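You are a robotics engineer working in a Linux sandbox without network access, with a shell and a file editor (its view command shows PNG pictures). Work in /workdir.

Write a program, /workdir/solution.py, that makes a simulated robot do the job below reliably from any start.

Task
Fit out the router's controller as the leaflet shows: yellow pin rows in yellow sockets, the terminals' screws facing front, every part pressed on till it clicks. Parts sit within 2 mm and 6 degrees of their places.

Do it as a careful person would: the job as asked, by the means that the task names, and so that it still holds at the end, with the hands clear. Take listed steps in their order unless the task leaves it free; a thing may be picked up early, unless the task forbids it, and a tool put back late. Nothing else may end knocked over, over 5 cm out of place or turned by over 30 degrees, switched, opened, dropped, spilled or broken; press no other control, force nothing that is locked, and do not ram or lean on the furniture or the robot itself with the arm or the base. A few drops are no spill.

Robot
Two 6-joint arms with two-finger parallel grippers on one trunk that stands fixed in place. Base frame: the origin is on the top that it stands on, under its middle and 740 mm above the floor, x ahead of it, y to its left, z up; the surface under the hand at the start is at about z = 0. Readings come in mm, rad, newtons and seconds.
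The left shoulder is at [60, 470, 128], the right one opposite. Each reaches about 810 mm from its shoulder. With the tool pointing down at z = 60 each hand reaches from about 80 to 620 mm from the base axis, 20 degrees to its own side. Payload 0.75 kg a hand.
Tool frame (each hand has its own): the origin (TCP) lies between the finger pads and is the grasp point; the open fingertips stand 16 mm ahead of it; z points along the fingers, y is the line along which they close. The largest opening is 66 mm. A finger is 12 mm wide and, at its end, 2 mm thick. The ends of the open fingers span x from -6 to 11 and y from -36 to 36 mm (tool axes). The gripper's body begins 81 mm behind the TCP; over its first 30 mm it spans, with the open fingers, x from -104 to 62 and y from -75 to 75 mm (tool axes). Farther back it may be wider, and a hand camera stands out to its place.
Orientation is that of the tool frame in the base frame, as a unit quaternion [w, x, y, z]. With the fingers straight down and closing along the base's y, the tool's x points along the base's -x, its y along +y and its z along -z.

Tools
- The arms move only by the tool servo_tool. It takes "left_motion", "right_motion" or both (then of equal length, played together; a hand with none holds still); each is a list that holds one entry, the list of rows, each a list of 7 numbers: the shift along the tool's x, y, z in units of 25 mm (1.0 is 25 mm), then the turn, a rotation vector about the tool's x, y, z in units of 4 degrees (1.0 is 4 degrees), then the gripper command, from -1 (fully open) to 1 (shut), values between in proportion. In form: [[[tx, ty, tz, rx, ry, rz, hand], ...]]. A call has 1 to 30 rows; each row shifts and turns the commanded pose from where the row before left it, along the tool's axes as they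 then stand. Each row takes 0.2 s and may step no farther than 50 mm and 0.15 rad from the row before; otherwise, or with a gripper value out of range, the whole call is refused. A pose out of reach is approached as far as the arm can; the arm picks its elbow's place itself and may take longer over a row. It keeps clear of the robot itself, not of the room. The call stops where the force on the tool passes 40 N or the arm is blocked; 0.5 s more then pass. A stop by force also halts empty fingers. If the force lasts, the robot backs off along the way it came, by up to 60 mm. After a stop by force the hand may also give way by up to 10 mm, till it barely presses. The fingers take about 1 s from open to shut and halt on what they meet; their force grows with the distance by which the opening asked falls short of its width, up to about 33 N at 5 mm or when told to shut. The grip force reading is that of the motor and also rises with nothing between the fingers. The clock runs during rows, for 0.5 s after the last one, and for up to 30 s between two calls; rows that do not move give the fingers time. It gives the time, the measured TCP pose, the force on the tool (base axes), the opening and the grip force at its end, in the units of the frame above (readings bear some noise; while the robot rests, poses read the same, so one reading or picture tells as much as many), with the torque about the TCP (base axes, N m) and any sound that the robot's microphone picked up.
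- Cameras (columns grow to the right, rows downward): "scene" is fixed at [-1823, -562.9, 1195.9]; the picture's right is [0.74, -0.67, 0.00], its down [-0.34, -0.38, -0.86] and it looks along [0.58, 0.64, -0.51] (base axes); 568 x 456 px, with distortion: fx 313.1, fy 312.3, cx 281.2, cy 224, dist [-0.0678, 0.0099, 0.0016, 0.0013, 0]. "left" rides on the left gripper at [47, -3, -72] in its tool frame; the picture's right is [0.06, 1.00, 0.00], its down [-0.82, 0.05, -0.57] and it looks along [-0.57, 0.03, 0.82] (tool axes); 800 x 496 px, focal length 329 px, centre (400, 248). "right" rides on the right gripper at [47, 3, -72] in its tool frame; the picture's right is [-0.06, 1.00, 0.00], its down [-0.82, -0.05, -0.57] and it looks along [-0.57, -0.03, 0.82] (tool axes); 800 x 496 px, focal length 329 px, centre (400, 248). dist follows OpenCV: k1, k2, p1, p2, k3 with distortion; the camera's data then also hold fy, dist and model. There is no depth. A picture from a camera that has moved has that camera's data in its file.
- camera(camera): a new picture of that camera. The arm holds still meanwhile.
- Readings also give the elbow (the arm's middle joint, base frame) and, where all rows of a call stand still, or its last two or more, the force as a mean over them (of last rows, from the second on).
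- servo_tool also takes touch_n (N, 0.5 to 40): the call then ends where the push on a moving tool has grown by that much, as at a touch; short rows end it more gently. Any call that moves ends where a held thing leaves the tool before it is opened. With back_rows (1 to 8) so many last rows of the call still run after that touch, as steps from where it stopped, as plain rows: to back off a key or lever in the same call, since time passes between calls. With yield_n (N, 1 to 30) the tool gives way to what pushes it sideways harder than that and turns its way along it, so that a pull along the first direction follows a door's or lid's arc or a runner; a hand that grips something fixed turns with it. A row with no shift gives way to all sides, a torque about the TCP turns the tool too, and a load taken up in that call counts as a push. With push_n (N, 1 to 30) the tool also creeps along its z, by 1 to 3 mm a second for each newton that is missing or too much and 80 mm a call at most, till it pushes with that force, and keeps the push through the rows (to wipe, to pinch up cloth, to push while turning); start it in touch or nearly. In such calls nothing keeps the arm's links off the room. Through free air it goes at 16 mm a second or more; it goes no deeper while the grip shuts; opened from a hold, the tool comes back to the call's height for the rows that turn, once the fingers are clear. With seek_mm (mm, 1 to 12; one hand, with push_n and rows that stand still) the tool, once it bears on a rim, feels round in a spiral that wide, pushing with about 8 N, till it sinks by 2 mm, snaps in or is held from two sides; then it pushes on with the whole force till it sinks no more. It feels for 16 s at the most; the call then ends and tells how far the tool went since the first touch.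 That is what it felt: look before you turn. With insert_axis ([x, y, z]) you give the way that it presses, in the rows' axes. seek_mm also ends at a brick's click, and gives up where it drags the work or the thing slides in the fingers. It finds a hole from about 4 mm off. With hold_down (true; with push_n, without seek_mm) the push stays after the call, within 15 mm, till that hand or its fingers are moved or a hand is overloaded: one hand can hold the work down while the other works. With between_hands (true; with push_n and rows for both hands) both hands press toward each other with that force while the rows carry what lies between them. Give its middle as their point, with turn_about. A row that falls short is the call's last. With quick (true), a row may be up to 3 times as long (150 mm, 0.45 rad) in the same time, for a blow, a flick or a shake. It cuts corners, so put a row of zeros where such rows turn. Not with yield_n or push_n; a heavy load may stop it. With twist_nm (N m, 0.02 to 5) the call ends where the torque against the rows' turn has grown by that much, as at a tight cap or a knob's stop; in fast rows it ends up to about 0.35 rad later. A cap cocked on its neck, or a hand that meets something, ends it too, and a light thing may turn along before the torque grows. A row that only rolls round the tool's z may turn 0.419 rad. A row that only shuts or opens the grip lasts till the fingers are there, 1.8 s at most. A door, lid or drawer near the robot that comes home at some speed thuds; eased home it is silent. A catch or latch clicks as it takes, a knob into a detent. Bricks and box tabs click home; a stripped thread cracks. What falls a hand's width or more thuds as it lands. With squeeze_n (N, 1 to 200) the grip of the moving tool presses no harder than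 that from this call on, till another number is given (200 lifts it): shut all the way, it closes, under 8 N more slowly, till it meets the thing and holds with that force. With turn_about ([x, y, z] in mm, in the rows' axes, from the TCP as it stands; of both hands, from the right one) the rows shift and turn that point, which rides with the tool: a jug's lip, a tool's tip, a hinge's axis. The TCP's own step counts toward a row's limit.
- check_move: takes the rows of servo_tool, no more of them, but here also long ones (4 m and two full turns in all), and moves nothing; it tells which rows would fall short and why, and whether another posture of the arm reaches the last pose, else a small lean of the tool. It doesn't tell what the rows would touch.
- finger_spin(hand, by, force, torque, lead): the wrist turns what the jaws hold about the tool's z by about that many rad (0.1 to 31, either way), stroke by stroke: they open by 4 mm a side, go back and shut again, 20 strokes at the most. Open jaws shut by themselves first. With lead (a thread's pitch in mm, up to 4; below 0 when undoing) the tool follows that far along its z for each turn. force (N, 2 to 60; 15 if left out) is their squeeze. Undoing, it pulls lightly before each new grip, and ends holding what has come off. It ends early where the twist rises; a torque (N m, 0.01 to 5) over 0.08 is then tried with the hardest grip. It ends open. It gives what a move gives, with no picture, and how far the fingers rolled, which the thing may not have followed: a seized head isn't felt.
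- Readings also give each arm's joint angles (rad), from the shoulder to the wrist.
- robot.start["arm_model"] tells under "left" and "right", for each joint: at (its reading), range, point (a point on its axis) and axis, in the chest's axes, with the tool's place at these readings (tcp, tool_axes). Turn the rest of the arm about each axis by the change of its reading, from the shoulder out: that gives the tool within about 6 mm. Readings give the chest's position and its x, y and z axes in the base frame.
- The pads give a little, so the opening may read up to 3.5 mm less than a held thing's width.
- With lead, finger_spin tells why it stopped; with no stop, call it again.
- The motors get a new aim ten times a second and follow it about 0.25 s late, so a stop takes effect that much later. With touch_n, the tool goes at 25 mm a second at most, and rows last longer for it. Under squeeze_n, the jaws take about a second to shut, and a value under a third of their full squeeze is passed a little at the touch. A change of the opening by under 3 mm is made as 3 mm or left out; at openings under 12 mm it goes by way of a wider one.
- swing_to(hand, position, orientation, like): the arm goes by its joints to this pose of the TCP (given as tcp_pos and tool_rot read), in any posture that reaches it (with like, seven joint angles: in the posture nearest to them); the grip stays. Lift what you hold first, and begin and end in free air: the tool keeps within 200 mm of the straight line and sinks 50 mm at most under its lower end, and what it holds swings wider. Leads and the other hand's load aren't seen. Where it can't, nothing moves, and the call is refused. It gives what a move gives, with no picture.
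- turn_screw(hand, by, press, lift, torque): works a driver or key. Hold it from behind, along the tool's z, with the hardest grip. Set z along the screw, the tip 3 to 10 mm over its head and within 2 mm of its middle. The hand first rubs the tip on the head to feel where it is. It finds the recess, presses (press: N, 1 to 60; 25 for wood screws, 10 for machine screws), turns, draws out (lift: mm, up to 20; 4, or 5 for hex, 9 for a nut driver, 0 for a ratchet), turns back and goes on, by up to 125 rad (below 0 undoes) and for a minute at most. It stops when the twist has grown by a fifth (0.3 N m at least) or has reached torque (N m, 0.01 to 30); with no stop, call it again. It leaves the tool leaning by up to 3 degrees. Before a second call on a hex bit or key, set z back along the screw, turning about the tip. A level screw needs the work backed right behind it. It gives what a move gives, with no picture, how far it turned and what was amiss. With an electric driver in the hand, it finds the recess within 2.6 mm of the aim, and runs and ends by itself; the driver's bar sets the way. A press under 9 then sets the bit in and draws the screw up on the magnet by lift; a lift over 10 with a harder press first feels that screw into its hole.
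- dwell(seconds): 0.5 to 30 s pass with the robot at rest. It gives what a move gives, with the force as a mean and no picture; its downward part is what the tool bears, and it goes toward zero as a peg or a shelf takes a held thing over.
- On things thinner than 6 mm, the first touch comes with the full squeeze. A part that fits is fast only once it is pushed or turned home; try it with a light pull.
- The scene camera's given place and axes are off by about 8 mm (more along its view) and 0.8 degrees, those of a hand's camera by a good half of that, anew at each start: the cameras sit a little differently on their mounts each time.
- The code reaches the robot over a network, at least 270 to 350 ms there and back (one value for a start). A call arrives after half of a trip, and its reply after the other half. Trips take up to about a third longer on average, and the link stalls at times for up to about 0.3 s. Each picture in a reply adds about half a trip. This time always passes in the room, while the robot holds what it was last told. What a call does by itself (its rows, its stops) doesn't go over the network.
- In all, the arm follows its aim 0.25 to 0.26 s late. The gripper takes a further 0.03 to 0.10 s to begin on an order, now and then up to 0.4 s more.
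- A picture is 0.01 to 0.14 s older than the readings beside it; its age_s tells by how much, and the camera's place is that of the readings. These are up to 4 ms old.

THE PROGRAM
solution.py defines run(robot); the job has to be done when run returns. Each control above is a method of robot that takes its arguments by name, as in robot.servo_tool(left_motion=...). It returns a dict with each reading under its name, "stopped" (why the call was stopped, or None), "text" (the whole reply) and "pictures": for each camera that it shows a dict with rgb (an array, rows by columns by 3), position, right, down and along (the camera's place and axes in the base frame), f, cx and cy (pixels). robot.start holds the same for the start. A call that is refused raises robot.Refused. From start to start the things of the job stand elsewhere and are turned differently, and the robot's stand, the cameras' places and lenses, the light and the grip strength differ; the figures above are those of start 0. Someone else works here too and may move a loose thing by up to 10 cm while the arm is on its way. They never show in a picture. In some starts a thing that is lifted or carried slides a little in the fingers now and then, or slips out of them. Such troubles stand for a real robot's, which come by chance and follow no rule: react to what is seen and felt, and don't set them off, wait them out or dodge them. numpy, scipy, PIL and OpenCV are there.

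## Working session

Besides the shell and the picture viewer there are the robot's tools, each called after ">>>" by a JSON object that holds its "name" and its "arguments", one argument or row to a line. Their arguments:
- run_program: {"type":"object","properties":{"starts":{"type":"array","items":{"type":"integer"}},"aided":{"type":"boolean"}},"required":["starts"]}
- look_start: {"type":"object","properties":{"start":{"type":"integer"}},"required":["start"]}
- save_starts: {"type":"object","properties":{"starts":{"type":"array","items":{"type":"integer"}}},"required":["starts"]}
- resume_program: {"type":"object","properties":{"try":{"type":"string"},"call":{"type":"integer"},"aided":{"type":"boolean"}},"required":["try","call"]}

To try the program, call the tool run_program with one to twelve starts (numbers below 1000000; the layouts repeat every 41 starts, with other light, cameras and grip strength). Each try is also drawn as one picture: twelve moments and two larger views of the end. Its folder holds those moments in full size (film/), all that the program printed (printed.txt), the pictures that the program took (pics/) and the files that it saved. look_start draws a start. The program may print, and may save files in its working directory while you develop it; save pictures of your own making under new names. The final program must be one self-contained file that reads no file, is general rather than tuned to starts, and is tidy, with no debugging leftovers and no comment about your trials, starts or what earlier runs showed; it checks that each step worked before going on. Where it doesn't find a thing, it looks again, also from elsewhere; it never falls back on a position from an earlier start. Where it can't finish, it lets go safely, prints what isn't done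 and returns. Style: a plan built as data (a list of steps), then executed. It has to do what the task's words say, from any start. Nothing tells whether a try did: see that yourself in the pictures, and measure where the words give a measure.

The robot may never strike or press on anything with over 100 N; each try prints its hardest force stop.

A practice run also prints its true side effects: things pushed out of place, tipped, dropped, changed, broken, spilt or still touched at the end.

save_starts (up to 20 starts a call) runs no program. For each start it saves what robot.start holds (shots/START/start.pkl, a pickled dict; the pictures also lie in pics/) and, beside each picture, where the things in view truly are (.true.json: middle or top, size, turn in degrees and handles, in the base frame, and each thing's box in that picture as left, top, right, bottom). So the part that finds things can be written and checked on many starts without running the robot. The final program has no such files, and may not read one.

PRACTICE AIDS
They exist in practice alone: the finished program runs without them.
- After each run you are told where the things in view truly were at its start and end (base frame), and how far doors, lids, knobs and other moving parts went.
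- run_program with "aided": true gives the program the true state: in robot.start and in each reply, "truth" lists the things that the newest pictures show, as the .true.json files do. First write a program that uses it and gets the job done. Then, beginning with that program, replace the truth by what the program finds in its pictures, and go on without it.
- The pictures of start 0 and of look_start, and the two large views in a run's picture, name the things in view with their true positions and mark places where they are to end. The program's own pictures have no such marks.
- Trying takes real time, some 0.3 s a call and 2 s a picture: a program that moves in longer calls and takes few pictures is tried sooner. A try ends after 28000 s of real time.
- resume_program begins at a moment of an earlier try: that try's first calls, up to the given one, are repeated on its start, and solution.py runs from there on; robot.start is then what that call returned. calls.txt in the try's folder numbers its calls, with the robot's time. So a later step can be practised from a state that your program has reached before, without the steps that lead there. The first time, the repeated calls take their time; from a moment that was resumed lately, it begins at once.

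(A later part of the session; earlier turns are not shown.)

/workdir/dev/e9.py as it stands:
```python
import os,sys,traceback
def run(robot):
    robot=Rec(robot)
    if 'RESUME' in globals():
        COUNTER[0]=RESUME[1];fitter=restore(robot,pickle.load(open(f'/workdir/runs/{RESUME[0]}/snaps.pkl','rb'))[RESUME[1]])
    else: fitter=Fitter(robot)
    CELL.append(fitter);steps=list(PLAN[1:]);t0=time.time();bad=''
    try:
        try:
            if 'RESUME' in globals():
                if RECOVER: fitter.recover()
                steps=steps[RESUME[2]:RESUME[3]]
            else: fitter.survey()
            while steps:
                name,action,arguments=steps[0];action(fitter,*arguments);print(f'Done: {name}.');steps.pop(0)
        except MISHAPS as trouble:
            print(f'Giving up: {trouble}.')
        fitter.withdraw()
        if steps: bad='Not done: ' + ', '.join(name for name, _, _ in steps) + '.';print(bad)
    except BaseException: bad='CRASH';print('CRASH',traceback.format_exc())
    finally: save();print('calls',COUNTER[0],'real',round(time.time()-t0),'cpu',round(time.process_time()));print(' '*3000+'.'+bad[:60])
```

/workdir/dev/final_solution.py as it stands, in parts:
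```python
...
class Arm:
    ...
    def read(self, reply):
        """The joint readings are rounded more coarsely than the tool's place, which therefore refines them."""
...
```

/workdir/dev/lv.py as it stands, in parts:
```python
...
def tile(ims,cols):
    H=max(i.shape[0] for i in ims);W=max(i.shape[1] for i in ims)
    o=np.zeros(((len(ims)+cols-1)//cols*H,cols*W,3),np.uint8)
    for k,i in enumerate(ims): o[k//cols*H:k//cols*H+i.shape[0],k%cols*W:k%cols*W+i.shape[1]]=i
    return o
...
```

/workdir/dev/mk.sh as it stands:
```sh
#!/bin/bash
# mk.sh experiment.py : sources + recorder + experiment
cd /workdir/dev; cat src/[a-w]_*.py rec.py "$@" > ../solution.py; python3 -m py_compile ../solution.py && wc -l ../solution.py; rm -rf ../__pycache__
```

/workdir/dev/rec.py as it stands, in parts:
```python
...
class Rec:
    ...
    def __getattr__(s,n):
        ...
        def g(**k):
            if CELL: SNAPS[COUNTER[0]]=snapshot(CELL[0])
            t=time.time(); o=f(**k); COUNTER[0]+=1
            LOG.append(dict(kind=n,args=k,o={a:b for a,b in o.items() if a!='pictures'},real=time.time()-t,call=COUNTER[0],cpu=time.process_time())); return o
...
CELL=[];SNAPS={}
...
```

```bash
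cd /workdir/dev; export OMP_NUM_THREADS=1 OPENBLAS_NUM_THREADS=1; python3 - <<'E'
import cv2,glob,numpy as np
from lv import tile
ims=[]
for d in sorted(glob.glob('/workdir/shots/10[0-3]?'))[:40]:
    im=cv2.resize(cv2.imread(d+'/pics/000_left.png')[::-1,::-1],(195,121),interpolation=cv2.INTER_AREA);cv2.putText(im,d[-4:],(2,12),0,.4,(0,255,255),1);ims.append(im)
cv2.imwrite('/tmp/v/o.png',tile(ims,8))
E
```

```text
(no output)
```

View /tmp/v/o.png

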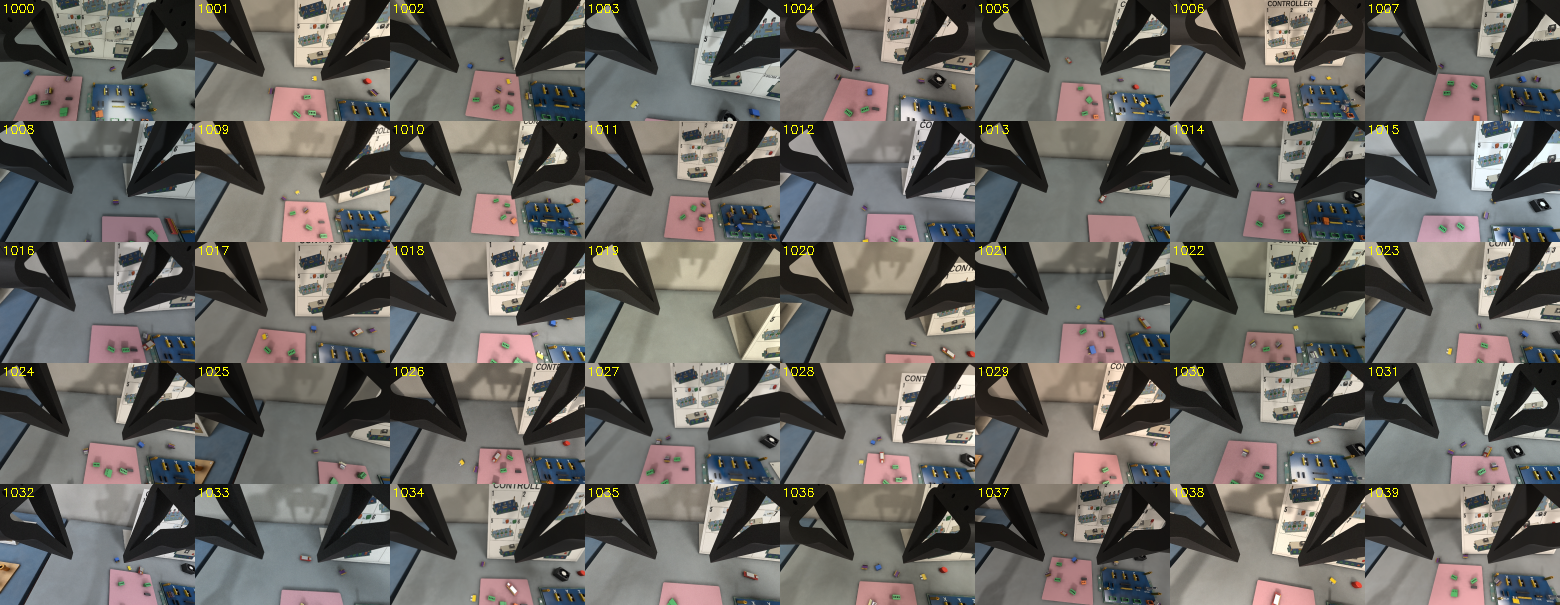

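>>> {"name": "save_starts", "arguments": {
  "starts": [1040,1041,1042,1043,1044,1045,1046,1047,1048,1049,1050,1051,1052,1053,1054,1055,1056,1057,1058,1059]
}}

```text
shots/1040: start.pkl, pics/000_scene.true.json, pics/000_right.true.json, pics/000_left.true.json
shots/1041: start.pkl, pics/000_scene.true.json, pics/000_right.true.json, pics/000_left.true.json
shots/1042: start.pkl, pics/000_scene.true.json, pics/000_right.true.json, pics/000_left.true.json
shots/1043: start.pkl, pics/000_scene.true.json, pics/000_right.true.json, pics/000_left.true.json
shots/1044: start.pkl, pics/000_scene.true.json, pics/000_right.true.json, pics/000_left.true.json
shots/1045: start.pkl, pics/000_scene.true.json, pics/000_right.true.json, pics/000_left.true.json
shots/1046: start.pkl, pics/000_scene.true.json, pics/000_right.true.json, pics/000_left.true.json
shots/1047: start.pkl, pics/000_scene.true.json, pics/000_right.true.json, pics/000_left.true.json
shots/1048: start.pkl, pics/000_scene.true.json, pics/000_right.true.json, pics/000_left.true.json
shots/1049: start.pkl, pics/000_scene.true.json, pics/000_right.true.json, pics/000_left.true.json
shots/1050: start.pkl, pics/000_scene.true.json, pics/000_right.true.json, pics/000_left.true.json
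shots/1051: start.pkl, pics/000_scene.true.json, pics/000_right.true.json, pics/000_left.true.json
shots/1052: start.pkl, pics/000_scene.true.json, pics/000_right.true.json, pics/000_left.true.json
shots/1053: start.pkl, pics/000_scene.true.json, pics/000_right.true.json, pics/000_left.true.json
shots/1054: start.pkl, pics/000_scene.true.json, pics/000_right.true.json, pics/000_left.true.json
shots/1055: start.pkl, pics/000_scene.true.json, pics/000_right.true.json, pics/000_left.true.json
shots/1056: start.pkl, pics/000_scene.true.json, pics/000_right.true.json, pics/000_left.true.json
shots/1057: start.pkl, pics/000_scene.true.json, pics/000_right.true.json, pics/000_left.true.json
shots/1058: start.pkl, pics/000_scene.true.json, pics/000_right.true.json, pics/000_left.true.json
shots/1059: start.pkl, pics/000_scene.true.json, pics/000_right.true.json, pics/000_left.true.json
```

>>> {"name": "save_starts", "arguments": {
  "starts": [1060,1061,1062,1063,1064,1065,1066,1067,1068,1069,1070,1071,1072,1073,1074,1075,1076,1077,1078,1079]
}}

```text
shots/1060: start.pkl, pics/000_scene.true.json, pics/000_right.true.json, pics/000_left.true.json
shots/1061: start.pkl, pics/000_scene.true.json, pics/000_right.true.json, pics/000_left.true.json
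shots/1062: start.pkl, pics/000_scene.true.json, pics/000_right.true.json, pics/000_left.true.json
shots/1063: start.pkl, pics/000_scene.true.json, pics/000_right.true.json, pics/000_left.true.json
shots/1064: start.pkl, pics/000_scene.true.json, pics/000_right.true.json, pics/000_left.true.json
shots/1065: start.pkl, pics/000_scene.true.json, pics/000_right.true.json, pics/000_left.true.json
shots/1066: start.pkl, pics/000_scene.true.json, pics/000_right.true.json, pics/000_left.true.json
shots/1067: start.pkl, pics/000_scene.true.json, pics/000_right.true.json, pics/000_left.true.json
shots/1068: start.pkl, pics/000_scene.true.json, pics/000_right.true.json, pics/000_left.true.json
shots/1069: start.pkl, pics/000_scene.true.json, pics/000_right.true.json, pics/000_left.true.json
shots/1070: start.pkl, pics/000_scene.true.json, pics/000_right.true.json, pics/000_left.true.json
shots/1071: start.pkl, pics/000_scene.true.json, pics/000_right.true.json, pics/000_left.true.json
shots/1072: start.pkl, pics/000_scene.true.json, pics/000_right.true.json, pics/000_left.true.json
shots/1073: start.pkl, pics/000_scene.true.json, pics/000_right.true.json, pics/000_left.true.json
shots/1074: start.pkl, pics/000_scene.true.json, pics/000_right.true.json, pics/000_left.true.json
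shots/1075: start.pkl, pics/000_scene.true.json, pics/000_right.true.json, pics/000_left.true.json
shots/1076: start.pkl, pics/000_scene.true.json, pics/000_right.true.json, pics/000_left.true.json
shots/1077: start.pkl, pics/000_scene.true.json, pics/000_right.true.json, pics/000_left.true.json
shots/1078: start.pkl, pics/000_scene.true.json, pics/000_right.true.json, pics/000_left.true.json
shots/1079: start.pkl, pics/000_scene.true.json, pics/000_right.true.json, pics/000_left.true.json
```

>>> {"name": "save_starts", "arguments": {
  "starts": [1080,1081,1082,1083,1084,1085,1086,1087,1088,1089,1090,1091,1092,1093,1094,1095,1096,1097,1098,1099]
}}

```text
shots/1080: start.pkl, pics/000_scene.true.json, pics/000_right.true.json, pics/000_left.true.json
shots/1081: start.pkl, pics/000_scene.true.json, pics/000_right.true.json, pics/000_left.true.json
shots/1082: start.pkl, pics/000_scene.true.json, pics/000_right.true.json, pics/000_left.true.json
shots/1083: start.pkl, pics/000_scene.true.json, pics/000_right.true.json, pics/000_left.true.json
shots/1084: start.pkl, pics/000_scene.true.json, pics/000_right.true.json, pics/000_left.true.json
shots/1085: start.pkl, pics/000_scene.true.json, pics/000_right.true.json, pics/000_left.true.json
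shots/1086: start.pkl, pics/000_scene.true.json, pics/000_right.true.json, pics/000_left.true.json
shots/1087: start.pkl, pics/000_scene.true.json, pics/000_right.true.json, pics/000_left.true.json
shots/1088: start.pkl, pics/000_scene.true.json, pics/000_right.true.json, pics/000_left.true.json
shots/1089: start.pkl, pics/000_scene.true.json, pics/000_right.true.json, pics/000_left.true.json
shots/1090: start.pkl, pics/000_scene.true.json, pics/000_right.true.json, pics/000_left.true.json
shots/1091: start.pkl, pics/000_scene.true.json, pics/000_right.true.json, pics/000_left.true.json
shots/1092: start.pkl, pics/000_scene.true.json, pics/000_right.true.json, pics/000_left.true.json
shots/1093: start.pkl, pics/000_scene.true.json, pics/000_right.true.json, pics/000_left.true.json
shots/1094: start.pkl, pics/000_scene.true.json, pics/000_right.true.json, pics/000_left.true.json
shots/1095: start.pkl, pics/000_scene.true.json, pics/000_right.true.json, pics/000_left.true.json
shots/1096: start.pkl, pics/000_scene.true.json, pics/000_right.true.json, pics/000_left.true.json
shots/1097: start.pkl, pics/000_scene.true.json, pics/000_right.true.json, pics/000_left.true.json
shots/1098: start.pkl, pics/000_scene.true.json, pics/000_right.true.json, pics/000_left.true.json
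shots/1099: start.pkl, pics/000_scene.true.json, pics/000_right.true.json, pics/000_left.true.json
```

>>> {"name": "save_starts", "arguments": {
  "starts": [1100,1101,1102,1103,1104,1105,1106,1107,1108,1109,1110,1111,1112,1113,1114,1115,1116,1117,1118,1119]
}}

```text
shots/1100: start.pkl, pics/000_scene.true.json, pics/000_right.true.json, pics/000_left.true.json
shots/1101: start.pkl, pics/000_scene.true.json, pics/000_right.true.json, pics/000_left.true.json
shots/1102: start.pkl, pics/000_scene.true.json, pics/000_right.true.json, pics/000_left.true.json
shots/1103: start.pkl, pics/000_scene.true.json, pics/000_right.true.json, pics/000_left.true.json
shots/1104: start.pkl, pics/000_scene.true.json, pics/000_right.true.json, pics/000_left.true.json
shots/1105: start.pkl, pics/000_scene.true.json, pics/000_right.true.json, pics/000_left.true.json
shots/1106: start.pkl, pics/000_scene.true.json, pics/000_right.true.json, pics/000_left.true.json
shots/1107: start.pkl, pics/000_scene.true.json, pics/000_right.true.json, pics/000_left.true.json
shots/1108: start.pkl, pics/000_scene.true.json, pics/000_right.true.json, pics/000_left.true.json
shots/1109: start.pkl, pics/000_scene.true.json, pics/000_right.true.json, pics/000_left.true.json
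shots/1110: start.pkl, pics/000_scene.true.json, pics/000_right.true.json, pics/000_left.true.json
shots/1111: start.pkl, pics/000_scene.true.json, pics/000_right.true.json, pics/000_left.true.json
shots/1112: start.pkl, pics/000_scene.true.json, pics/000_right.true.json, pics/000_left.true.json
shots/1113: start.pkl, pics/000_scene.true.json, pics/000_right.true.json, pics/000_left.true.json
shots/1114: start.pkl, pics/000_scene.true.json, pics/000_right.true.json, pics/000_left.true.json
shots/1115: start.pkl, pics/000_scene.true.json, pics/000_right.true.json, pics/000_left.true.json
shots/1116: start.pkl, pics/000_scene.true.json, pics/000_right.true.json, pics/000_left.true.json
shots/1117: start.pkl, pics/000_scene.true.json, pics/000_right.true.json, pics/000_left.true.json
shots/1118: start.pkl, pics/000_scene.true.json, pics/000_right.true.json, pics/000_left.true.json
shots/1119: start.pkl, pics/000_scene.true.json, pics/000_right.true.json, pics/000_left.true.json
```

>>> {"name": "save_starts", "arguments": {
  "starts": [1120,1121,1122,1123,1124,1125,1126,1127,1128,1129,1130,1131,1132,1133,1134,1135,1136,1137,1138,1139]
}}

```text
shots/1120: start.pkl, pics/000_scene.true.json, pics/000_right.true.json, pics/000_left.true.json
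shots/1121: start.pkl, pics/000_scene.true.json, pics/000_right.true.json, pics/000_left.true.json
shots/1122: start.pkl, pics/000_scene.true.json, pics/000_right.true.json, pics/000_left.true.json
shots/1123: start.pkl, pics/000_scene.true.json, pics/000_right.true.json, pics/000_left.true.json
shots/1124: start.pkl, pics/000_scene.true.json, pics/000_right.true.json, pics/000_left.true.json
shots/1125: start.pkl, pics/000_scene.true.json, pics/000_right.true.json, pics/000_left.true.json
shots/1126: start.pkl, pics/000_scene.true.json, pics/000_right.true.json, pics/000_left.true.json
shots/1127: start.pkl, pics/000_scene.true.json, pics/000_right.true.json, pics/000_left.true.json
shots/1128: start.pkl, pics/000_scene.true.json, pics/000_right.true.json, pics/000_left.true.json
shots/1129: start.pkl, pics/000_scene.true.json, pics/000_right.true.json, pics/000_left.true.json
shots/1130: start.pkl, pics/000_scene.true.json, pics/000_right.true.json, pics/000_left.true.json
shots/1131: start.pkl, pics/000_scene.true.json, pics/000_right.true.json, pics/000_left.true.json
shots/1132: start.pkl, pics/000_scene.true.json, pics/000_right.true.json, pics/000_left.true.json
shots/1133: start.pkl, pics/000_scene.true.json, pics/000_right.true.json, pics/000_left.true.json
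shots/1134: start.pkl, pics/000_scene.true.json, pics/000_right.true.json, pics/000_left.true.json
shots/1135: start.pkl, pics/000_scene.true.json, pics/000_right.true.json, pics/000_left.true.json
shots/1136: start.pkl, pics/000_scene.true.json, pics/000_right.true.json, pics/000_left.true.json
shots/1137: start.pkl, pics/000_scene.true.json, pics/000_right.true.json, pics/000_left.true.json
shots/1138: start.pkl, pics/000_scene.true.json, pics/000_right.true.json, pics/000_left.true.json
shots/1139: start.pkl, pics/000_scene.true.json, pics/000_right.true.json, pics/000_left.true.json
```

>>> {"name": "save_starts", "arguments": {
  "starts": [1140,1141,1142,1143,1144,1145,1146,1147,1148,1149,1150,1151,1152,1153,1154,1155,1156,1157,1158,1159]
}}

```text
shots/1140: start.pkl, pics/000_scene.true.json, pics/000_right.true.json, pics/000_left.true.json
shots/1141: start.pkl, pics/000_scene.true.json, pics/000_right.true.json, pics/000_left.true.json
shots/1142: start.pkl, pics/000_scene.true.json, pics/000_right.true.json, pics/000_left.true.json
shots/1143: start.pkl, pics/000_scene.true.json, pics/000_right.true.json, pics/000_left.true.json
shots/1144: start.pkl, pics/000_scene.true.json, pics/000_right.true.json, pics/000_left.true.json
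shots/1145: start.pkl, pics/000_scene.true.json, pics/000_right.true.json, pics/000_left.true.json
shots/1146: start.pkl, pics/000_scene.true.json, pics/000_right.true.json, pics/000_left.true.json
shots/1147: start.pkl, pics/000_scene.true.json, pics/000_right.true.json, pics/000_left.true.json
shots/1148: start.pkl, pics/000_scene.true.json, pics/000_right.true.json, pics/000_left.true.json
shots/1149: start.pkl, pics/000_scene.true.json, pics/000_right.true.json, pics/000_left.true.json
shots/1150: start.pkl, pics/000_scene.true.json, pics/000_right.true.json, pics/000_left.true.json
shots/1151: start.pkl, pics/000_scene.true.json, pics/000_right.true.json, pics/000_left.true.json
shots/1152: start.pkl, pics/000_scene.true.json, pics/000_right.true.json, pics/000_left.true.json
shots/1153: start.pkl, pics/000_scene.true.json, pics/000_right.true.json, pics/000_left.true.json
shots/1154: start.pkl, pics/000_scene.true.json, pics/000_right.true.json, pics/000_left.true.json
shots/1155: start.pkl, pics/000_scene.true.json, pics/000_right.true.json, pics/000_left.true.json
shots/1156: start.pkl, pics/000_scene.true.json, pics/000_right.true.json, pics/000_left.true.json
shots/1157: start.pkl, pics/000_scene.true.json, pics/000_right.true.json, pics/000_left.true.json
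shots/1158: start.pkl, pics/000_scene.true.json, pics/000_right.true.json, pics/000_left.true.json
shots/1159: start.pkl, pics/000_scene.true.json, pics/000_right.true.json, pics/000_left.true.json
```

```bash
cd /workdir/dev; export OMP_NUM_THREADS=1 OPENBLAS_NUM_THREADS=1; cat > t112.py <<'E'
# camera statistics of the start pictures
import cv2,glob,numpy as np,json
R=[]
D=sorted(glob.glob('/workdir/shots/1[01]??'))+sorted(glob.glob('/workdir/runs/04[0-7]_*'))
for d in D:
    for side in ('left','right'):
        im=cv2.imread(d+f'/pics/000_{side}.png')
        if im is None: continue
        im=im[::-1,::-1,::-1].astype(np.float32);p=im[270::2,::2].reshape(-1,3)
        ch=np.log(p[:,[0,2]]+1)-np.log(p[:,[1]]+1);ok=(p.mean(1)>55)&(np.abs(ch).max(1)<.25)
        H,_,_=np.histogram2d(*ch[ok].T,bins=50,range=[[-.25,.25]]*2);H=cv2.GaussianBlur(H,(0,0),1.2);c=np.array(np.unravel_index(H.argmax(),H.shape))*.01-.245
        sel=ok&(np.abs(ch-c).max(1)<.03);g=np.median(p[sel],0)
        gr=im.mean(2);hp=(gr-cv2.GaussianBlur(gr,(0,0),1.5))[270::2,::2].reshape(-1);noise=1.48*np.median(np.abs(hp[sel]))
        # blur: ratio of fine to coarse gradient at strong edges
        g1=np.hypot(*np.gradient(gr));g2=np.hypot(*np.gradient(cv2.GaussianBlur(gr,(0,0),2)));m=cv2.dilate(g2,np.ones((3,3)));e=(g2>=m*.97)&(g2>9)
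        sharp=np.median(cv2.dilate(g1,np.ones((3,3)))[e]/g2[e]);dark=np.median(gr[:120][gr[:120]<55]) if (gr[:120]<55).any() else 0
        R.append((d.split('/')[-1],side[0],g.mean(),np.log(g[0]/g[2]),np.log(g[1]**2/g[0]/g[2])/2,noise,sharp,dark/g.mean()))
names='bright warm green noise sharp black'.split()
for i,n in enumerate(names):
    A=sorted((r for r in R if len(r[0])==4),key=lambda r:r[2+i]);B=[r[2+i] for r in R if len(r[0])>4 and '412' not in r[0]]
    f=lambda r:f'{r[0]}{r[1]}:{r[2+i]:.2f}'
    print(n,'median %.2f'%A[len(A)//2][2+i],'| tried %.2f..%.2f'%(min(B),max(B)),'| low',*map(f,A[:6]),'| high',*map(f,A[-6:]))
E
python3 t112.py
```

```text
bright median 125.67 | tried 95.33..185.67 | low 1097l:93.67 1002r:94.00 1085l:94.33 1071l:94.67 1008r:97.67 1022l:98.33 | high 1028r:160.67 1076l:161.33 1081r:161.67 1056l:176.67 1078r:185.33 1058l:214.33
warm median 0.02 | tried -0.10..0.20 | low 1054r:-0.21 1120r:-0.19 1080l:-0.15 1074l:-0.14 1015l:-0.14 1080r:-0.14 | high 1061l:0.17 1042l:0.17 1128l:0.18 1079l:0.19 1079r:0.20 1156r:0.35
green median 0.03 | tried 0.00..0.05 | low 1151l:-0.01 1058l:-0.00 1102r:0.00 1102l:0.00 1128l:0.00 1012l:0.00 | high 1104l:0.06 1087r:0.06 1000l:0.06 1120r:0.07 1022l:0.07 1060l:0.08
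noise median 1.17 | tried 0.54..2.17 | low 1079l:0.58 1025l:0.58 1091r:0.58 1002r:0.58 1031r:0.59 1017l:0.60 | high 1033l:2.11 1106r:2.11 1050r:2.14 1153r:2.18 1127r:2.20 1030l:2.20
sharp median 3.09 | tried 2.16..4.15 | low 1009l:2.10 1091r:2.11 1134r:2.12 1141l:2.14 1038r:2.15 1125l:2.18 | high 1069r:4.36 1057l:4.37 1043r:4.37 1060r:4.38 1019r:4.49 1159r:4.72
black median 0.19 | tried 0.13..0.25 | low 1044r:0.09 1046l:0.11 1001r:0.12 1040r:0.12 1146r:0.13 1153r:0.13 | high 1121r:0.26 1065l:0.26 1121l:0.26 1100r:0.26 1006r:0.26 1026r:0.27[ WARN:0@11.200] global loadsave.cpp:275 findDecoder imread_('/workdir/runs/046_start33/pics/000_left.png'): can't open/read file: check file path/integrity
[ WARN:0@11.200] global loadsave.cpp:275 findDecoder imread_('/workdir/runs/046_start33/pics/000_right.png'): can't open/read file: check file path/integrity
```

```bash
cd /workdir/dev; export OMP_NUM_THREADS=1 OPENBLAS_NUM_THREADS=1; python3 - <<'E'
import cv2,glob,numpy as np
from lv import tile
ims=[]
for k in '1058l 1078r 1056l 1081r 1076l 1054r 1120r 1080l 1156r 1079r 1128l 1097l 1002r 1085l 1060l 1022l 1009l 1091r 1030l 1159r'.split():
    im=cv2.resize(cv2.imread(f'/workdir/shots/{k[:4]}/pics/000_{"left" if k[4]=="l" else "right"}.png')[::-1,::-1],(312,193),interpolation=cv2.INTER_AREA);cv2.putText(im,k,(2,12),0,.45,(0,255,255),1);ims.append(im)
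cv2.imwrite('/tmp/v/o.png',tile(ims,5))
E
```

```text
(no output)
```

View /tmp/v/o.png

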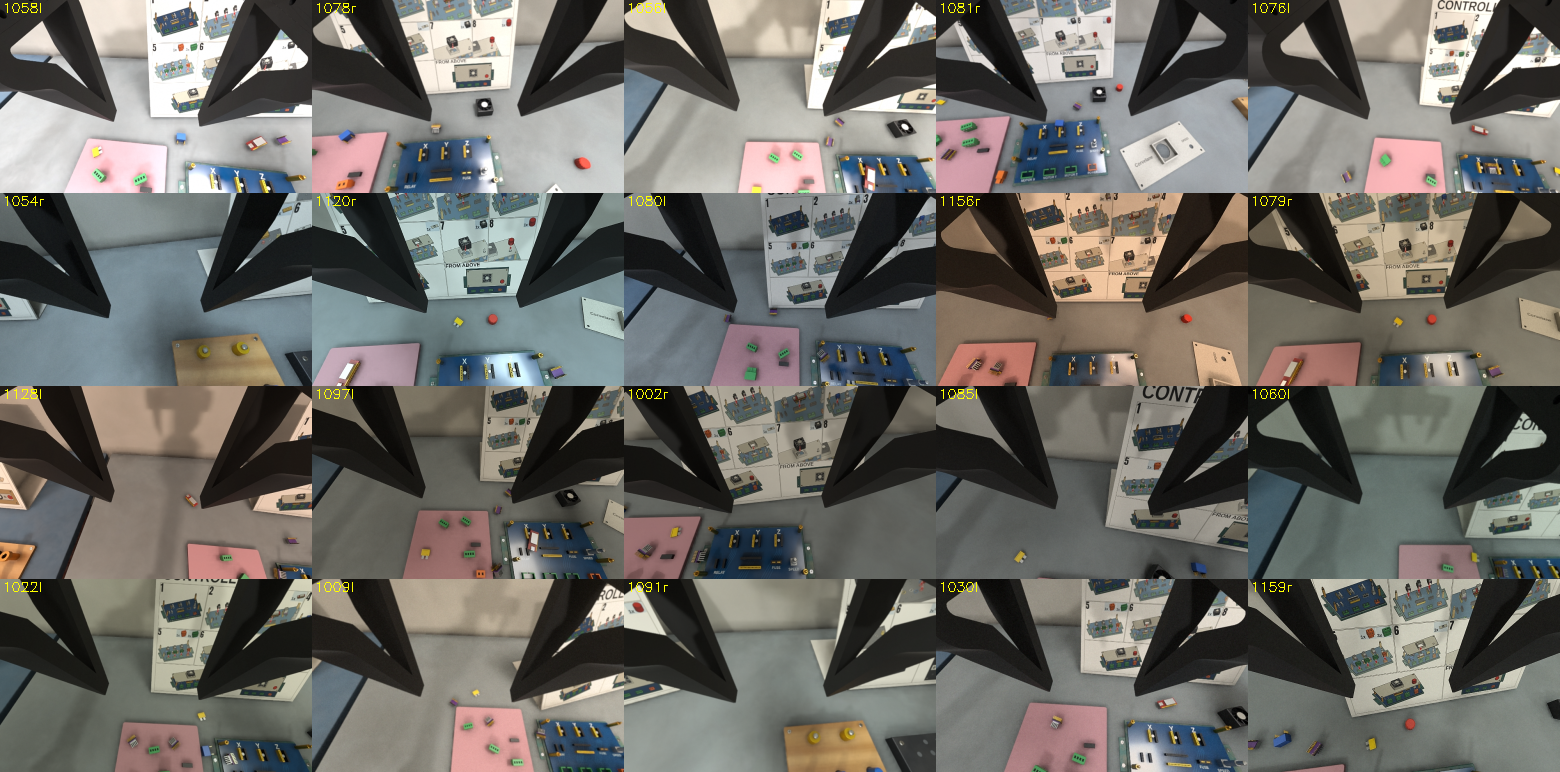

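```bash
cd /workdir/dev; python3 - <<'E'
s=open('rec.py').read()
s=s.replace("            if CELL: SNAPS","            if COUNTER[0]>800: raise KeyboardInterrupt\n            if CELL: SNAPS")
open('rec.py','w').write(s)
E
./mk.sh e9.py
```

```text
2410 ../solution.py
```

>>> {"name": "run_program", "arguments": {
  "starts": [412,1058,1156,1054,1056,1120],
  "aided": true
}}

```text
start 412: the program ran to its end; ended at 1286 s after 568 calls; force stops 0; side effects: none; picture: runs/056_start412/film.png
truly, at the start (base frame, mm): stepper driver middle [303.0, 145.0, 17.0], turned 0.0 degrees; stepper driver middle [375.0, 198.0, 7.0], turned 176.0 degrees; stepper driver middle [395.0, 157.0, 11.0], turned -150.0 degrees; motor terminal middle [303.0, 105.0, 21.0], turned -83.0 degrees; cover middle [223.0, -286.0, 8.0], turned 7.0 degrees; fan middle [396.0, -263.0, 14.0], turned 132.0 degrees; controller leaflet middle [560.0, -71.0, 133.0], turned -88.0 degrees
truly, at the end (base frame, mm): stepper driver middle [301.0, -146.0, 23.0], turned -90.0 degrees; motor terminal middle [217.0, -76.0, 22.0], turned -90.0 degrees; motor terminal middle [217.0, -32.0, 22.0], turned -89.0 degrees; motor terminal middle [217.0, -120.0, 22.0], turned -89.0 degrees; power terminal middle [217.0, -166.0, 22.0], turned -90.0 degrees; cover middle [283.0, -100.0, 50.0], turned -90.0 degrees; fan middle [283.0, -100.0, 59.0], turned 180.0 degrees; speed knob middle [262.0, -174.0, 55.0], turned 99.0 degrees; stop pin middle [280.0, -658.0, 26.0], turned -90.0 degrees; rest button middle [225.0, -658.0, 21.0], turned -90.0 degrees; heel post middle [335.0, -680.0, 31.0], turned -90.0 degrees; stop pin middle [280.0, -710.0, 26.0], turned -90.0 degrees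; rest button middle [225.0, -710.0, 21.0], turned -90.0 degrees; heel post middle [335.0, -740.0, 31.0], turned -90.0 degrees
                                                                                                                                                                                                                                                                                                                                                                                                                                                                                                                                                                                                                                                                                                                                                                                                                                                                                                                                                                                                                                                                                                                                                                                                                                                                                                                                                                                                                                                                                                                                                                                                                                                                                                                                                                                                                                                                                                                                                                                                                                                                                                                                                                                                                                                                                                                                                                 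                                                                                                                                                                                                                                 .

start 1058: the program ran to its end; ended at 1581 s after 415 calls; force stops 0; side effects: none; picture: runs/056_start1058/film.png
truly, at the start (base frame, mm): stepper driver middle [396.0, -116.0, 11.0], turned 22.0 degrees; processor module middle [386.0, -59.0, 8.0], turned -63.0 degrees; relay middle [379.0, 109.0, 8.0], turned 89.0 degrees; fuse middle [332.0, 294.0, 12.0], turned -146.0 degrees; motor terminal middle [289.0, 187.0, 21.0], turned -61.0 degrees; motor terminal middle [287.0, 267.0, 21.0], turned -118.0 degrees; cover middle [192.0, -269.0, 8.0], turned -11.0 degrees; fan middle [525.0, -303.0, 14.0], turned 93.0 degrees; controller leaflet middle [548.0, -13.0, 133.0], turned -85.0 degrees
truly, at the end (base frame, mm): stepper driver middle [301.0, 0.0, 23.0], turned -90.0 degrees; processor module middle [386.0, -59.0, 8.0], turned -63.0 degrees; cover middle [192.0, -269.0, 8.0], turned -11.0 degrees; fan middle [525.0, -303.0, 14.0], turned 93.0 degrees; speed knob middle [242.0, -154.0, 9.0], turned -77.0 degrees; stop pin middle [280.0, -558.0, 26.0], turned -90.0 degrees; rest button middle [225.0, -558.0, 21.0], turned -90.0 degrees; heel post middle [335.0, -580.0, 31.0], turned -90.0 degrees; stop pin middle [280.0, -610.0, 26.0], turned -90.0 degrees; rest button middle [225.0, -610.0, 21.0], turned -90.0 degrees; heel post middle [335.0, -640.0, 31.0], turned -90.0 degrees; stop pin middle [280.0, -662.0, 26.0], turned -90.0 degrees; rest button middle [225.0, -662.0, 21.0], turned -90.0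 degrees
                                                                                                                                                                                                                                                                                                                                                                                                                                                                                                                                                                                                                                                                                                                                                                                                                                                                                                                                                                                                                                                                                                                                                                                                                                                                                                                                                                                                                                                                                                                                                                                                                                                                                                                                                                                                                                                                                                                                                                                                                                                                                                                                                                                                                                                                                                                                                                                                                                                                                       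                                               .Not done: fit the stepper drivers, fit the processor module,

start 1156: the program ran to its end; ended at 1268 s after 543 calls; force stops 0; side effects: none; picture: runs/056_start1156/film.png
truly, at the start (base frame, mm): stepper driver middle [264.0, 212.0, 17.0], turned -117.0 degrees; stepper driver middle [376.0, 64.0, 11.0], turned 21.0 degrees; stepper driver middle [254.0, 161.0, 17.0], turned -15.0 degrees; processor module middle [425.0, 196.0, 8.0], turned 84.0 degrees; motor terminal middle [216.0, 229.0, 21.0], turned -84.0 degrees; motor terminal middle [208.0, 135.0, 21.0], turned -76.0 degrees; cover middle [197.0, -320.0, 8.0], turned -16.0 degrees; fan middle [100.0, -102.0, 14.0], turned -95.0 degrees; speed knob middle [361.0, -310.0, 9.0], turned -28.0 degrees; controller leaflet middle [518.0, -97.0, 133.0], turned -91.0 degrees
truly, at the end (base frame, mm): relay middle [212.0, 16.0, 24.0], turned -90.0 degrees; motor terminal middle [167.0, 18.0, 22.0], turned -90.0 degrees; motor terminal middle [167.0, -26.0, 22.0], turned -90.0 degrees; motor terminal middle [167.0, -70.0, 22.0], turned -90.0 degrees; power terminal middle [167.0, -116.0, 22.0], turned -90.0 degrees; cover middle [233.0, -50.0, 50.0], turned -90.0 degrees; fan middle [233.0, -50.0, 59.0], turned -90.0 degrees; speed knob middle [212.0, -124.0, 55.0], turned 2.0 degrees; stop pin middle [230.0, -608.0, 26.0], turned -90.0 degrees; heel post middle [285.0, -630.0, 31.0], turned -90.0 degrees; rest button middle [175.0, -608.0, 21.0], turned -90.0 degrees; stop pin middle [230.0, -660.0, 26.0], turned -90.0 degrees; heel post middle [285.0, -690.0, 31.0], turned -90.0 degrees; stop pin middle [230.0, -712.0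, 26.0], turned -90.0 degrees; controller leaflet middle [518.0, -97.0, 133.0], turned -91.0 degrees
                                                                                                                                                                                                                                                                                                                                                                                                                                                                                                                                                                                                                                                                                                                                                                                                                                                                                                                                                                                                                                                                                                                                                                                                                                                                                                                                                                                                                                                                                                                                                                                                                                                                                                                                                                                                                                                                                                                                                                                                                                                                                                                                                                                                                                                                                                                                                                                           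                                                                                                                                                                                                       .

start 1054: the program ran to its end; ended at 1279 s after 557 calls; force stops 0; side effects: none; picture: runs/056_start1054/film.png
truly, at the start (base frame, mm): stepper driver middle [372.0, 117.0, 17.0], turned -36.0 degrees; stepper driver middle [281.0, 129.0, 17.0], turned -94.0 degrees; processor module middle [481.0, 307.0, 8.0], turned 141.0 degrees; fuse middle [247.0, -13.0, 8.0], turned -35.0 degrees; motor terminal middle [310.0, 324.0, 21.0], turned -61.0 degrees; motor terminal middle [313.0, 245.0, 21.0], turned -106.0 degrees; motor terminal middle [263.0, 252.0, 21.0], turned -87.0 degrees; power terminal middle [248.0, 198.0, 16.0], turned 0.0 degrees; cover middle [183.0, -288.0, 8.0], turned -157.0 degrees; fan middle [172.0, 145.0, 14.0], turned -88.0 degrees; heel post middle [385.0, -530.0, 31.0], turned -90.0 degrees; heel post middle [385.0, -590.0, 31.0], turned -90.0 degrees; stop pin middle [330.0, -612.0, 26.0], turned -90.0 degrees; clamping leaflet middle [584.0, -810.0, 133.0], turned -90.0 degrees
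truly, at the end (base frame, mm): fuse middle [312.0, 9.0, 21.0], turned -88.0 degrees; motor terminal middle [267.0, 30.0, 22.0], turned -89.0 degrees; motor terminal middle [267.0, 74.0, 22.0], turned -89.0 degrees; power terminal middle [267.0, -16.0, 22.0], turned -90.0 degrees; cover middle [333.0, 50.0, 50.0], turned -90.0 degrees; fan middle [333.0, 50.0, 59.0], turned -89.0 degrees; speed knob middle [312.0, -24.0, 55.0], turned -42.0 degrees; rest button middle [275.0, -508.0, 21.0], turned -90.0 degrees; stop pin middle [330.0, -508.0, 26.0], turned -90.0 degrees; heel post middle [385.0, -530.0, 31.0], turned -90.0 degrees; rest button middle [275.0, -560.0, 21.0], turned -90.0 degrees; stop pin middle [330.0, -560.0, 26.0], turned -90.0 degrees; heel post middle [385.0, -590.0, 31.0], turned -90.0 degrees; rest button middle [275.0, -612.0, 21.0], turned -90.0 degrees; stop pin middle [330.0, -612.0, 26.0], turned -90.0 degrees
                                                                                                                                                                                                                                                                                                                                                                                                                                                                                                                                                                                                                                                                                                                                                                                                                                                                                                                                                                                                                                                                                                                                                                                                                                                                                                                                                                                                                                                                                                    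                                                                                                                                                                                                                                                                                                                                                                                                                                                                                                                                                                                                                                                                                                                                                                                                                                                                                                                                                                                                                                                                                              .

start 1056: the program ran to its end; ended at 1593 s after 651 calls; force stops 0; side effects: none; picture: runs/056_start1056/film.png
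truly, at the start (base frame, mm): stepper driver middle [416.0, -26.0, 11.0], turned -48.0 degrees; stepper driver middle [362.0, 12.0, 11.0], turned -111.0 degrees; processor module middle [284.0, -58.0, 19.0], turned -22.0 degrees; fuse middle [254.0, 190.0, 12.0], turned 87.0 degrees; motor terminal middle [320.0, 153.0, 21.0], turned -119.0 degrees; motor terminal middle [254.0, 90.0, 21.0], turned -87.0 degrees; motor terminal middle [326.0, 99.0, 21.0], turned -122.0 degrees; cover middle [305.0, -363.0, 8.0], turned -130.0 degrees; fan middle [399.0, -186.0, 14.0], turned 100.0 degrees; controller leaflet middle [551.0, -156.0, 133.0], turned -92.0 degrees
truly, at the end (base frame, mm): stepper driver middle [301.0, -146.0, 23.0], turned -89.0 degrees; motor terminal middle [217.0, -120.0, 22.0], turned -90.0 degrees; motor terminal middle [217.0, -32.0, 22.0], turned -89.0 degrees; motor terminal middle [217.0, -76.0, 22.0], turned -89.0 degrees; power terminal middle [217.0, -166.0, 22.0], turned -90.0 degrees; cover middle [283.0, -100.0, 50.0], turned -90.0 degrees; fan middle [283.0, -100.0, 60.0], turned 1.0 degrees; speed knob middle [262.0, -174.0, 55.0], turned -77.0 degrees; stop pin middle [280.0, -658.0, 26.0], turned -90.0 degrees; rest button middle [225.0, -658.0, 21.0], turned -90.0 degrees; heel post middle [335.0, -680.0, 31.0], turned -90.0 degrees; stop pin middle [280.0, -710.0, 26.0], turned -90.0 degrees; controller leaflet middle [551.0, -156.0, 133.0], turned -92.0 degrees; rest button middle [225.0, -710.0, 21.0], turned -90.0 degrees; heel post middle [335.0, -740.0, 31.0], turned -90.0 degrees; stop pin middle [280.0, -762.0, 26.0], turned -90.0 degrees
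                                                                                                                                                                                                                                                                                                                                                                                                                                                                                                                                                                                                                                                                                                                                                                                                                                                                                                                                                                                                                                                                                                                                                                                                                                                                                                                                                                                                                                                                                                                                                                                                                                                                                                                                                                                                                                                                                                                                                                                                                                                                                                                                                                                                                                                                                                                                                                                                                                                                                                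                                                                                                  .

start 1120: the program ran to its end; ended at 1431 s after 609 calls; force stops 0; side effects: none; picture: runs/056_start1120/film.png
truly, at the start (base frame, mm): stepper driver middle [293.0, -225.0, 11.0], turned -167.0 degrees; processor module middle [310.0, 164.0, 18.0], turned -12.0 degrees; fuse middle [402.0, -41.0, 2.0], turned 52.0 degrees; cover middle [374.0, -438.0, 8.0], turned -114.0 degrees; fan middle [124.0, -50.0, 14.0], turned 103.0 degrees; speed knob middle [403.0, -123.0, 9.0], turned 161.0 degrees; controller leaflet middle [564.0, -17.0, 133.0], turned -90.0 degrees
truly, at the end (base frame, mm): stepper driver middle [301.0, -146.0, 23.0], turned -90.0 degrees; motor terminal middle [217.0, -120.0, 22.0], turned -90.0 degrees; motor terminal middle [217.0, -32.0, 22.0], turned -89.0 degrees; motor terminal middle [217.0, -76.0, 22.0], turned -89.0 degrees; power terminal middle [217.0, -166.0, 22.0], turned -90.0 degrees; cover middle [283.0, -100.0, 50.0], turned -90.0 degrees; fan middle [283.0, -100.0, 60.0], turned 90.0 degrees; speed knob middle [262.0, -174.0, 55.0], turned 160.0 degrees; stop pin middle [280.0, -658.0, 26.0], turned -90.0 degrees; rest button middle [225.0, -658.0, 21.0], turned -90.0 degrees; heel post middle [335.0, -680.0, 31.0], turned -90.0 degrees; stop pin middle [280.0, -710.0, 26.0], turned -90.0 degrees; rest button middle [225.0, -710.0, 21.0], turned -90.0 degrees; heel post middle [335.0, -740.0, 31.0], turned -90.0 degrees; stop pin middle [280.0, -762.0, 26.0], turned -90.0 degrees
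                                                                                                                                                                                                                                                                                                                                                                                                                                                                                                                                                                                                                                                                                                                                                                                                                                                                                                                                                                                                                                                                                                                                                                                                                                                                                                                                                                                                                                                                                                                                                                                                                                                                                                                                                                                                                                                                                                                                                                                                                                                                                                                                                                                                                                                                                                                                                                                                                                                                                                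                                                                                                  .
```

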